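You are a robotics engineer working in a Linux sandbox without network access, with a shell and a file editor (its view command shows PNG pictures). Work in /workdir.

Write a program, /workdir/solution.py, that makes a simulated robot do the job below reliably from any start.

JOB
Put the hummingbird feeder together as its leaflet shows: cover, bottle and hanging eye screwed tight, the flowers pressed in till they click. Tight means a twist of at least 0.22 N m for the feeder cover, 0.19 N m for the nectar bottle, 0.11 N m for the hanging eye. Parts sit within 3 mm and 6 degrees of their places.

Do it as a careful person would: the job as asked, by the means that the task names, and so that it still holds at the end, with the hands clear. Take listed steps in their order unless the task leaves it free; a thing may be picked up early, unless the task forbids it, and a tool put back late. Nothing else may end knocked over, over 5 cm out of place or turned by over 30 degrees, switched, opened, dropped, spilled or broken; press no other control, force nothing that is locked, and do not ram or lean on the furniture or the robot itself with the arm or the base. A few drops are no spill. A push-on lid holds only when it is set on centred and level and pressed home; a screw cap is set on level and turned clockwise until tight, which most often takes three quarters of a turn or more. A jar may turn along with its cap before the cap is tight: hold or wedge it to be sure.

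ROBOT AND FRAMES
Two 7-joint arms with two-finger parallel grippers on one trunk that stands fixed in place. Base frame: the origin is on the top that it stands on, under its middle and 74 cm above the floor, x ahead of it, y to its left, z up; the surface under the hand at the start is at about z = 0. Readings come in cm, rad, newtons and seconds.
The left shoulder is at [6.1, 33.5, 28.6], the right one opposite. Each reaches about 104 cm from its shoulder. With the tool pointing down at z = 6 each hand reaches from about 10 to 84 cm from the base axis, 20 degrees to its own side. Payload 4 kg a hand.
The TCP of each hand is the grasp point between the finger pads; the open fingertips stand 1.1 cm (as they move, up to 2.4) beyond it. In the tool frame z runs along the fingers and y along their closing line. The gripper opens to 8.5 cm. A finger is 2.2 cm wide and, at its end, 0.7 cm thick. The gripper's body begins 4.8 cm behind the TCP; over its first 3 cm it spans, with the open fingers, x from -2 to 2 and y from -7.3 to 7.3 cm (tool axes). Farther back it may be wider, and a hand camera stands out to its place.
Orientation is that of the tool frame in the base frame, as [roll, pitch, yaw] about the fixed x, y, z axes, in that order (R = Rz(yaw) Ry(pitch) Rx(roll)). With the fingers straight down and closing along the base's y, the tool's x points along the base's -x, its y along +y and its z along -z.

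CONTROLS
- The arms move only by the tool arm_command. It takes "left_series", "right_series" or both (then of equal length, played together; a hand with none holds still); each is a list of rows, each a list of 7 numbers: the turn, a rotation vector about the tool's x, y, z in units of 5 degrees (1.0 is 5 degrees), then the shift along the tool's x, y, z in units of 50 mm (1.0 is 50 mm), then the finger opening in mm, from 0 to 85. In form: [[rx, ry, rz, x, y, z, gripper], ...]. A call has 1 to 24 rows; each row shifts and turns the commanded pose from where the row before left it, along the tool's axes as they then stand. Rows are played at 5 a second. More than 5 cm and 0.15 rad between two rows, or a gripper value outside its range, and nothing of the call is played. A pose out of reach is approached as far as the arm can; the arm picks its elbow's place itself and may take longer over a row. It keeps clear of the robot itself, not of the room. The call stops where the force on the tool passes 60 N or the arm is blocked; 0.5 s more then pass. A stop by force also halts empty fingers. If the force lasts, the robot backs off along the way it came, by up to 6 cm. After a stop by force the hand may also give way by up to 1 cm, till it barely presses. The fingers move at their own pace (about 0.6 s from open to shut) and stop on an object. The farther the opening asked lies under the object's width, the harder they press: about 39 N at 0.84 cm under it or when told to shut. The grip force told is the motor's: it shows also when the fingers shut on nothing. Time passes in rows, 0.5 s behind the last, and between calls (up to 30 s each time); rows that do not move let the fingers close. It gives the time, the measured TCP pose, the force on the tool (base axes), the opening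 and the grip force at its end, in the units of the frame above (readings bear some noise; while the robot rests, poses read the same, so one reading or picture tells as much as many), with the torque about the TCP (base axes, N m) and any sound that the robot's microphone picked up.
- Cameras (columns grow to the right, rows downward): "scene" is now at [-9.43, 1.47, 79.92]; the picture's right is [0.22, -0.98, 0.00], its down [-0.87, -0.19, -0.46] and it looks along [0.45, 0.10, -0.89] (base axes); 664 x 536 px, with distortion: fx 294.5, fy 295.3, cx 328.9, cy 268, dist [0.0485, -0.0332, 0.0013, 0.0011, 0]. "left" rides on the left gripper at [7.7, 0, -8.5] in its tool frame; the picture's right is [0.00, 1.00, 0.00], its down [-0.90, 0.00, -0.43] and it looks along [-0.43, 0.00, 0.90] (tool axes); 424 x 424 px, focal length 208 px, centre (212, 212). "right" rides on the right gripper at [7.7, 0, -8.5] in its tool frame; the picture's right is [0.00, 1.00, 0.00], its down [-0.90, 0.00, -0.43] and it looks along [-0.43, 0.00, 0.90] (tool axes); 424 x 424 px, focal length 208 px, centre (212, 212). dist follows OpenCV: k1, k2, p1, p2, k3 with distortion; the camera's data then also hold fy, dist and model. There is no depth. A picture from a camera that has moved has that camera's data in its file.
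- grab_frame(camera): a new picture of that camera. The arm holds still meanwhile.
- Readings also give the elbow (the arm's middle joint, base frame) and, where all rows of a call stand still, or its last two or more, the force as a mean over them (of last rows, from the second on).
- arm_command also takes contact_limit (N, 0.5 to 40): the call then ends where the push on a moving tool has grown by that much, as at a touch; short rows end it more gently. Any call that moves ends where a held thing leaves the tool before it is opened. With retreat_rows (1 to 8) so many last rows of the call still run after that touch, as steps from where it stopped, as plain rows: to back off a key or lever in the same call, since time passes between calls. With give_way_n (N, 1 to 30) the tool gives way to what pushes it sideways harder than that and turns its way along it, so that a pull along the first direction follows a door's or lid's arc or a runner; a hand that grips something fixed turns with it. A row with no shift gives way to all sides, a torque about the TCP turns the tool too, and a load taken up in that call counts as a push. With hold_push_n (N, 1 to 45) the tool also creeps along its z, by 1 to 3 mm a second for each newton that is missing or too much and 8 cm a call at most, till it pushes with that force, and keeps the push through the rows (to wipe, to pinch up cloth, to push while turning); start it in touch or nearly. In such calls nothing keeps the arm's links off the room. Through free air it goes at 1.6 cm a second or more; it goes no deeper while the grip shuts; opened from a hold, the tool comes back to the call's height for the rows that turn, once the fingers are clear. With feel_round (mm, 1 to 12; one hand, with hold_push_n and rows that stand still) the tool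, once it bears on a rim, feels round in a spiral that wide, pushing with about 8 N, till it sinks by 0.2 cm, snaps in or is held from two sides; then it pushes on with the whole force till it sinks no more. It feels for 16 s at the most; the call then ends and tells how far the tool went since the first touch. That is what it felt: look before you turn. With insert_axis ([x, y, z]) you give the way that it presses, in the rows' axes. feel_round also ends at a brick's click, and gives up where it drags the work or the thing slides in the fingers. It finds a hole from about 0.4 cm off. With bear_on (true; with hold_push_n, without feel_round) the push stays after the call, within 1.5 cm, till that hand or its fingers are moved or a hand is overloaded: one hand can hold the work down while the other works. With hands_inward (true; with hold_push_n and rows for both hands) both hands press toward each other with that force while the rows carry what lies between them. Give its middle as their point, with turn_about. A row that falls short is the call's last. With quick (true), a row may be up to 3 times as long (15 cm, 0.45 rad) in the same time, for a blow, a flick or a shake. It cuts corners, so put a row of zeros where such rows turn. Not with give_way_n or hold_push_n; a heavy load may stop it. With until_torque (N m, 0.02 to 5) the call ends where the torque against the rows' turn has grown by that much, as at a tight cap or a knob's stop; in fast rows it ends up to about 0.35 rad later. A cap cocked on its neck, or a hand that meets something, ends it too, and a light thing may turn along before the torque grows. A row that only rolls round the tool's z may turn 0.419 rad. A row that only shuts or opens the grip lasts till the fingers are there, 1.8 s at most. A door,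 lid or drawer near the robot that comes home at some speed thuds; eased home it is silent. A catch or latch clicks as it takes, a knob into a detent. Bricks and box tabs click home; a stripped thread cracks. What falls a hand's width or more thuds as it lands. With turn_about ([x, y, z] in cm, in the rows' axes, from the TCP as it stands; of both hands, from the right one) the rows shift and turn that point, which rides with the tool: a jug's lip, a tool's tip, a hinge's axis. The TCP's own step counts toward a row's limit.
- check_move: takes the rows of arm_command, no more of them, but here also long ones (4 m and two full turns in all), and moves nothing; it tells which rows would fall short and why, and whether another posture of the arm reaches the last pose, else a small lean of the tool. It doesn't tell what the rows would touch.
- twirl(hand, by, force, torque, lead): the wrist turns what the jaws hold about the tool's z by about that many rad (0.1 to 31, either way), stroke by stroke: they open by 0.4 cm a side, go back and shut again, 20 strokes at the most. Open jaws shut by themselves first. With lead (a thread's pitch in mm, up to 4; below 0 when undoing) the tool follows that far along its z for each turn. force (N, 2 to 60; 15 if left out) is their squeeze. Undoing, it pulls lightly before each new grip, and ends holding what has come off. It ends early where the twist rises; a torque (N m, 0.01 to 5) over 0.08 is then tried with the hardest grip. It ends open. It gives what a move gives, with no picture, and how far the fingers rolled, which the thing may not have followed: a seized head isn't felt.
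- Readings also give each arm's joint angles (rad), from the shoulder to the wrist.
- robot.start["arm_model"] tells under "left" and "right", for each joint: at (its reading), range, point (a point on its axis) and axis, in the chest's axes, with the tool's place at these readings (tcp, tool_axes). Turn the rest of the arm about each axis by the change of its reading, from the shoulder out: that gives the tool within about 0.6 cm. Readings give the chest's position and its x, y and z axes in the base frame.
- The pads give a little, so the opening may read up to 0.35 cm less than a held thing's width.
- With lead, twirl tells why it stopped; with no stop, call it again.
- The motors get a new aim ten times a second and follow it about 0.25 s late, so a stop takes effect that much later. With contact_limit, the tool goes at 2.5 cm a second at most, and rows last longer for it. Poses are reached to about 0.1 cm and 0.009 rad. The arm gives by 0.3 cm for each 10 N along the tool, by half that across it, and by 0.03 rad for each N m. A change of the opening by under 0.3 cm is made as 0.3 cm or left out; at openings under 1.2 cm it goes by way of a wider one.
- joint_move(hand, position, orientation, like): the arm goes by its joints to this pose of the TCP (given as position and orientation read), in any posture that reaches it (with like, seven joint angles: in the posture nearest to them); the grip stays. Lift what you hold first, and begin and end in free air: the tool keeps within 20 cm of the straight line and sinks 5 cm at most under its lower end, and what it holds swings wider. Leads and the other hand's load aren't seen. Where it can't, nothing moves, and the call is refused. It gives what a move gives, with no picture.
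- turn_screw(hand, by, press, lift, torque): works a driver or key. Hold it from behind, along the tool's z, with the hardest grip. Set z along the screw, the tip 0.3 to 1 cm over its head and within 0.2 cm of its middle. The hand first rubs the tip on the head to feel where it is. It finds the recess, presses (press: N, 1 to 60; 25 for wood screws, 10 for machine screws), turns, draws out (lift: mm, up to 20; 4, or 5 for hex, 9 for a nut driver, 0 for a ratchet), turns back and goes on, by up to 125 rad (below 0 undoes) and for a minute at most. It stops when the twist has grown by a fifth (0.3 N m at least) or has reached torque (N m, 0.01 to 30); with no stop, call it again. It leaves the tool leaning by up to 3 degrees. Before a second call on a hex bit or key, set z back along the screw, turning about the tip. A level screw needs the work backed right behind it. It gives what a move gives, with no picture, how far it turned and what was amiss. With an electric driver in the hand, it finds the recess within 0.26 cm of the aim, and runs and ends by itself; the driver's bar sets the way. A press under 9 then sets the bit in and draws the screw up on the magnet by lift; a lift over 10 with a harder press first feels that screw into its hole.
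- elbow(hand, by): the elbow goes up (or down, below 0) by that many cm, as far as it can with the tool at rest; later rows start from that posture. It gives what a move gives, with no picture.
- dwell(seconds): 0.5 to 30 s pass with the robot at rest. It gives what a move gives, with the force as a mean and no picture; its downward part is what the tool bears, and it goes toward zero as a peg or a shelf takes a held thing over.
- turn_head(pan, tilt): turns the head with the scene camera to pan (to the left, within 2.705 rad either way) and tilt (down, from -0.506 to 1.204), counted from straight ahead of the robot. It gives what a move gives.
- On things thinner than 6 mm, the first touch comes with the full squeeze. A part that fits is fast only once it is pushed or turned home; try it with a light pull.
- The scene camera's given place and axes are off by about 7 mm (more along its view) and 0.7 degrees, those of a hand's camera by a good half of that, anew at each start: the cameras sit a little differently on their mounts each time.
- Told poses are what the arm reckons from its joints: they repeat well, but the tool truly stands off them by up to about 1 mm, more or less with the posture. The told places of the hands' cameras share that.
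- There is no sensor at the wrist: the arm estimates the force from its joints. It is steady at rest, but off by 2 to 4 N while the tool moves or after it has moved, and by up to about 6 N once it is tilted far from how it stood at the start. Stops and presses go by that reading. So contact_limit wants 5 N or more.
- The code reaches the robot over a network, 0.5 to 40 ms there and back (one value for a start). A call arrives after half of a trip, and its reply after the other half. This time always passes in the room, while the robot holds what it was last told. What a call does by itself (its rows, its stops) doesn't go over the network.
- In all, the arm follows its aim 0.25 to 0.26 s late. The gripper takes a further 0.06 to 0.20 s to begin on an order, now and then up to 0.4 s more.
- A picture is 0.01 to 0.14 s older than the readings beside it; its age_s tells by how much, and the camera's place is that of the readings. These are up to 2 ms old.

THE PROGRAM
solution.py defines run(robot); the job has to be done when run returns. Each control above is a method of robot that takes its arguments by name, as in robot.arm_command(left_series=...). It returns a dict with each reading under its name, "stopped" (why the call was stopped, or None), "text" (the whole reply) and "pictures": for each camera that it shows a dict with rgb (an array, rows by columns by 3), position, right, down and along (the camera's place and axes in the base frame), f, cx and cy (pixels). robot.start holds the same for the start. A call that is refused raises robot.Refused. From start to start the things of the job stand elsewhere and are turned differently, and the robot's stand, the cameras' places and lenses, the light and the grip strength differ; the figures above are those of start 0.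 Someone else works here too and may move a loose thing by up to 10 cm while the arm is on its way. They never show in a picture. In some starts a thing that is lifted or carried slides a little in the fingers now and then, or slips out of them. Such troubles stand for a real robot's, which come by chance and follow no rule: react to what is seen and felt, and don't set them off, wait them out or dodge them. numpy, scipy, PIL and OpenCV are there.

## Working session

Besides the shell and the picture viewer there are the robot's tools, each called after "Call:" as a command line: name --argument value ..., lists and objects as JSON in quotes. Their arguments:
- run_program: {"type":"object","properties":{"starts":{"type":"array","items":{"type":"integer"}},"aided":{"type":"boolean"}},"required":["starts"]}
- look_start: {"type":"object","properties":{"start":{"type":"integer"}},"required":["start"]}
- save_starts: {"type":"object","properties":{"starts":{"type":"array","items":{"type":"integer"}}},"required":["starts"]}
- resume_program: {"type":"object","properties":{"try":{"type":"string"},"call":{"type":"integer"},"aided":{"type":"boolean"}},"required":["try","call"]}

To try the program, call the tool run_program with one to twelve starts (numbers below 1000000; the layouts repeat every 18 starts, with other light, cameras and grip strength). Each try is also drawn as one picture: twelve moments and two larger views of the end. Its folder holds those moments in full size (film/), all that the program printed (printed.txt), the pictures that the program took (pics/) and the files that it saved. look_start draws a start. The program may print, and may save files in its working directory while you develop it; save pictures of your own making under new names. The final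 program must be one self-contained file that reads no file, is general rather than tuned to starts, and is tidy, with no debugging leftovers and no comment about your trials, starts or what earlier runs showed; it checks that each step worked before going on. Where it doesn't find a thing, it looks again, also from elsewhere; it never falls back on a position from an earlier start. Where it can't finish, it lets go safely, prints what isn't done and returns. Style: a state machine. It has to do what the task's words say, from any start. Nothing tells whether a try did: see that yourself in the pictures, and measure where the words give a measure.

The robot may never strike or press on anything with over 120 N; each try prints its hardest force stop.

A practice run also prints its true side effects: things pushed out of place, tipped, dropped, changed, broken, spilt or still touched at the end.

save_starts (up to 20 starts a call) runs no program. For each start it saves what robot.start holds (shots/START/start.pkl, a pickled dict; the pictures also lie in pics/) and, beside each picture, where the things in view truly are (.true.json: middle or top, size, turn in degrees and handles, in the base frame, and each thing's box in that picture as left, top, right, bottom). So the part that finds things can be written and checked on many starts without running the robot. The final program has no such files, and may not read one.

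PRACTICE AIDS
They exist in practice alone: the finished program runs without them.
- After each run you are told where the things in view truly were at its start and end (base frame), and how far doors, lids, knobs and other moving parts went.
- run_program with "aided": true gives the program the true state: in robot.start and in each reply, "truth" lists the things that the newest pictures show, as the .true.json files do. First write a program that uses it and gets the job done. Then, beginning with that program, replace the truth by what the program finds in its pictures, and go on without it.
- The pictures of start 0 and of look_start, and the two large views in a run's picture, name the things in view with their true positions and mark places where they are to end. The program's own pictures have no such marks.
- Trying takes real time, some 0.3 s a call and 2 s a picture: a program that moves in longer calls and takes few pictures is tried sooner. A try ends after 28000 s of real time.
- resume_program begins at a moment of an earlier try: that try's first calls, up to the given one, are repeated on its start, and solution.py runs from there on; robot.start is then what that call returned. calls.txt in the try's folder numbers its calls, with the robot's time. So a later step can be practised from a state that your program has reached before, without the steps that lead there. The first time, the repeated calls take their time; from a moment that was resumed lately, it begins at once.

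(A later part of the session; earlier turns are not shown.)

View /workdir/tmp/fifth.png

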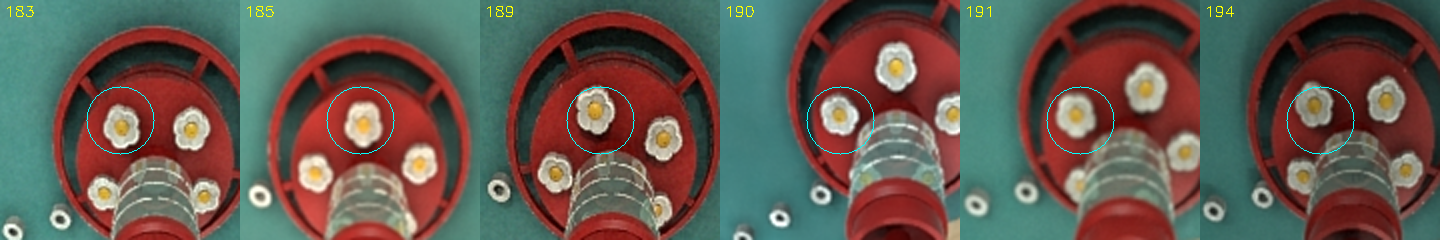

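```bash
cd /workdir && wc -l solution.py && python3 -m py_compile solution.py && echo ok && for s in 180 182 183 185 188 189 190 191 193 194 197 209; do echo "== $s"; cat runs/046_start$s/printed.txt | tail -n 12; done
```

```text
2096 solution.py
ok
== 180
step: press the flowers in
step: press the flowers in
step: press the flowers in
step: press the flowers in
step: press the flowers in
step: set the bottle in
step: screw the bottle tight
step: put the ant moat over the stud
step: set the hanging eye on
step: screw the hanging eye tight
step: check the feeder
the feeder is put together
== 182
step: press the flowers in
step: press the flowers in
step: press the flowers in
step: press the flowers in
step: press the flowers in
step: set the bottle in
step: screw the bottle tight
step: put the ant moat over the stud
step: set the hanging eye on
step: screw the hanging eye tight
step: check the feeder
the feeder is put together
== 183
step: press the flowers in
step: press the flowers in
step: press the flowers in
step: press the flowers in
step: press the flowers in
step: set the bottle in
step: screw the bottle tight
step: put the ant moat over the stud
step: set the hanging eye on
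step: screw the hanging eye tight
step: check the feeder
the feeder is put together
== 185
step: press the flowers in
step: press the flowers in
step: press the flowers in
step: press the flowers in
step: press the flowers in
step: set the bottle in
step: screw the bottle tight
step: put the ant moat over the stud
step: set the hanging eye on
step: screw the hanging eye tight
step: check the feeder
the feeder is put together
== 188
step: press the flowers in
step: press the flowers in
step: press the flowers in
step: press the flowers in
step: press the flowers in
step: set the bottle in
step: screw the bottle tight
step: put the ant moat over the stud
step: set the hanging eye on
step: screw the hanging eye tight
step: check the feeder
the feeder is put together
== 189
step: press the flowers in
step: press the flowers in
step: press the flowers in
step: press the flowers in
step: press the flowers in
step: set the bottle in
step: screw the bottle tight
step: put the ant moat over the stud
step: set the hanging eye on
step: screw the hanging eye tight
step: check the feeder
the feeder is put together
== 190
step: press the flowers in
step: press the flowers in
step: press the flowers in
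step: press the flowers in
step: press the flowers in
step: set the bottle in
step: screw the bottle tight
step: put the ant moat over the stud
step: set the hanging eye on
step: screw the hanging eye tight
step: check the feeder
the feeder is put together
== 191
step: press the flowers in
step: press the flowers in
step: press the flowers in
step: press the flowers in
step: press the flowers in
step: set the bottle in
step: screw the bottle tight
step: put the ant moat over the stud
step: set the hanging eye on
step: screw the hanging eye tight
step: check the feeder
the feeder is put together
== 193
step: press the flowers in
step: set the bottle in
step: screw the bottle tight
step: put the ant moat over the stud
step: set the hanging eye on
setback: the part slipped out of the fingers
step: recover
step: look the table over
step: set the hanging eye on
step: screw the hanging eye tight
step: check the feeder
the feeder is put together
== 194
step: press the flowers in
step: press the flowers in
step: press the flowers in
step: press the flowers in
step: press the flowers in
step: set the bottle in
step: screw the bottle tight
step: put the ant moat over the stud
step: set the hanging eye on
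step: screw the hanging eye tight
step: check the feeder
the feeder is put together
== 197
step: press the flowers in
step: press the flowers in
step: press the flowers in
step: press the flowers in
step: press the flowers in
step: set the bottle in
step: screw the bottle tight
step: put the ant moat over the stud
step: set the hanging eye on
step: screw the hanging eye tight
step: check the feeder
the feeder is put together
== 209
step: press the flowers in
step: set the bottle in
step: screw the bottle tight
step: put the ant moat over the stud
step: set the hanging eye on
setback: the part slipped out of the fingers
step: recover
step: look the table over
step: set the hanging eye on
step: screw the hanging eye tight
step: check the feeder
the feeder is put together
```

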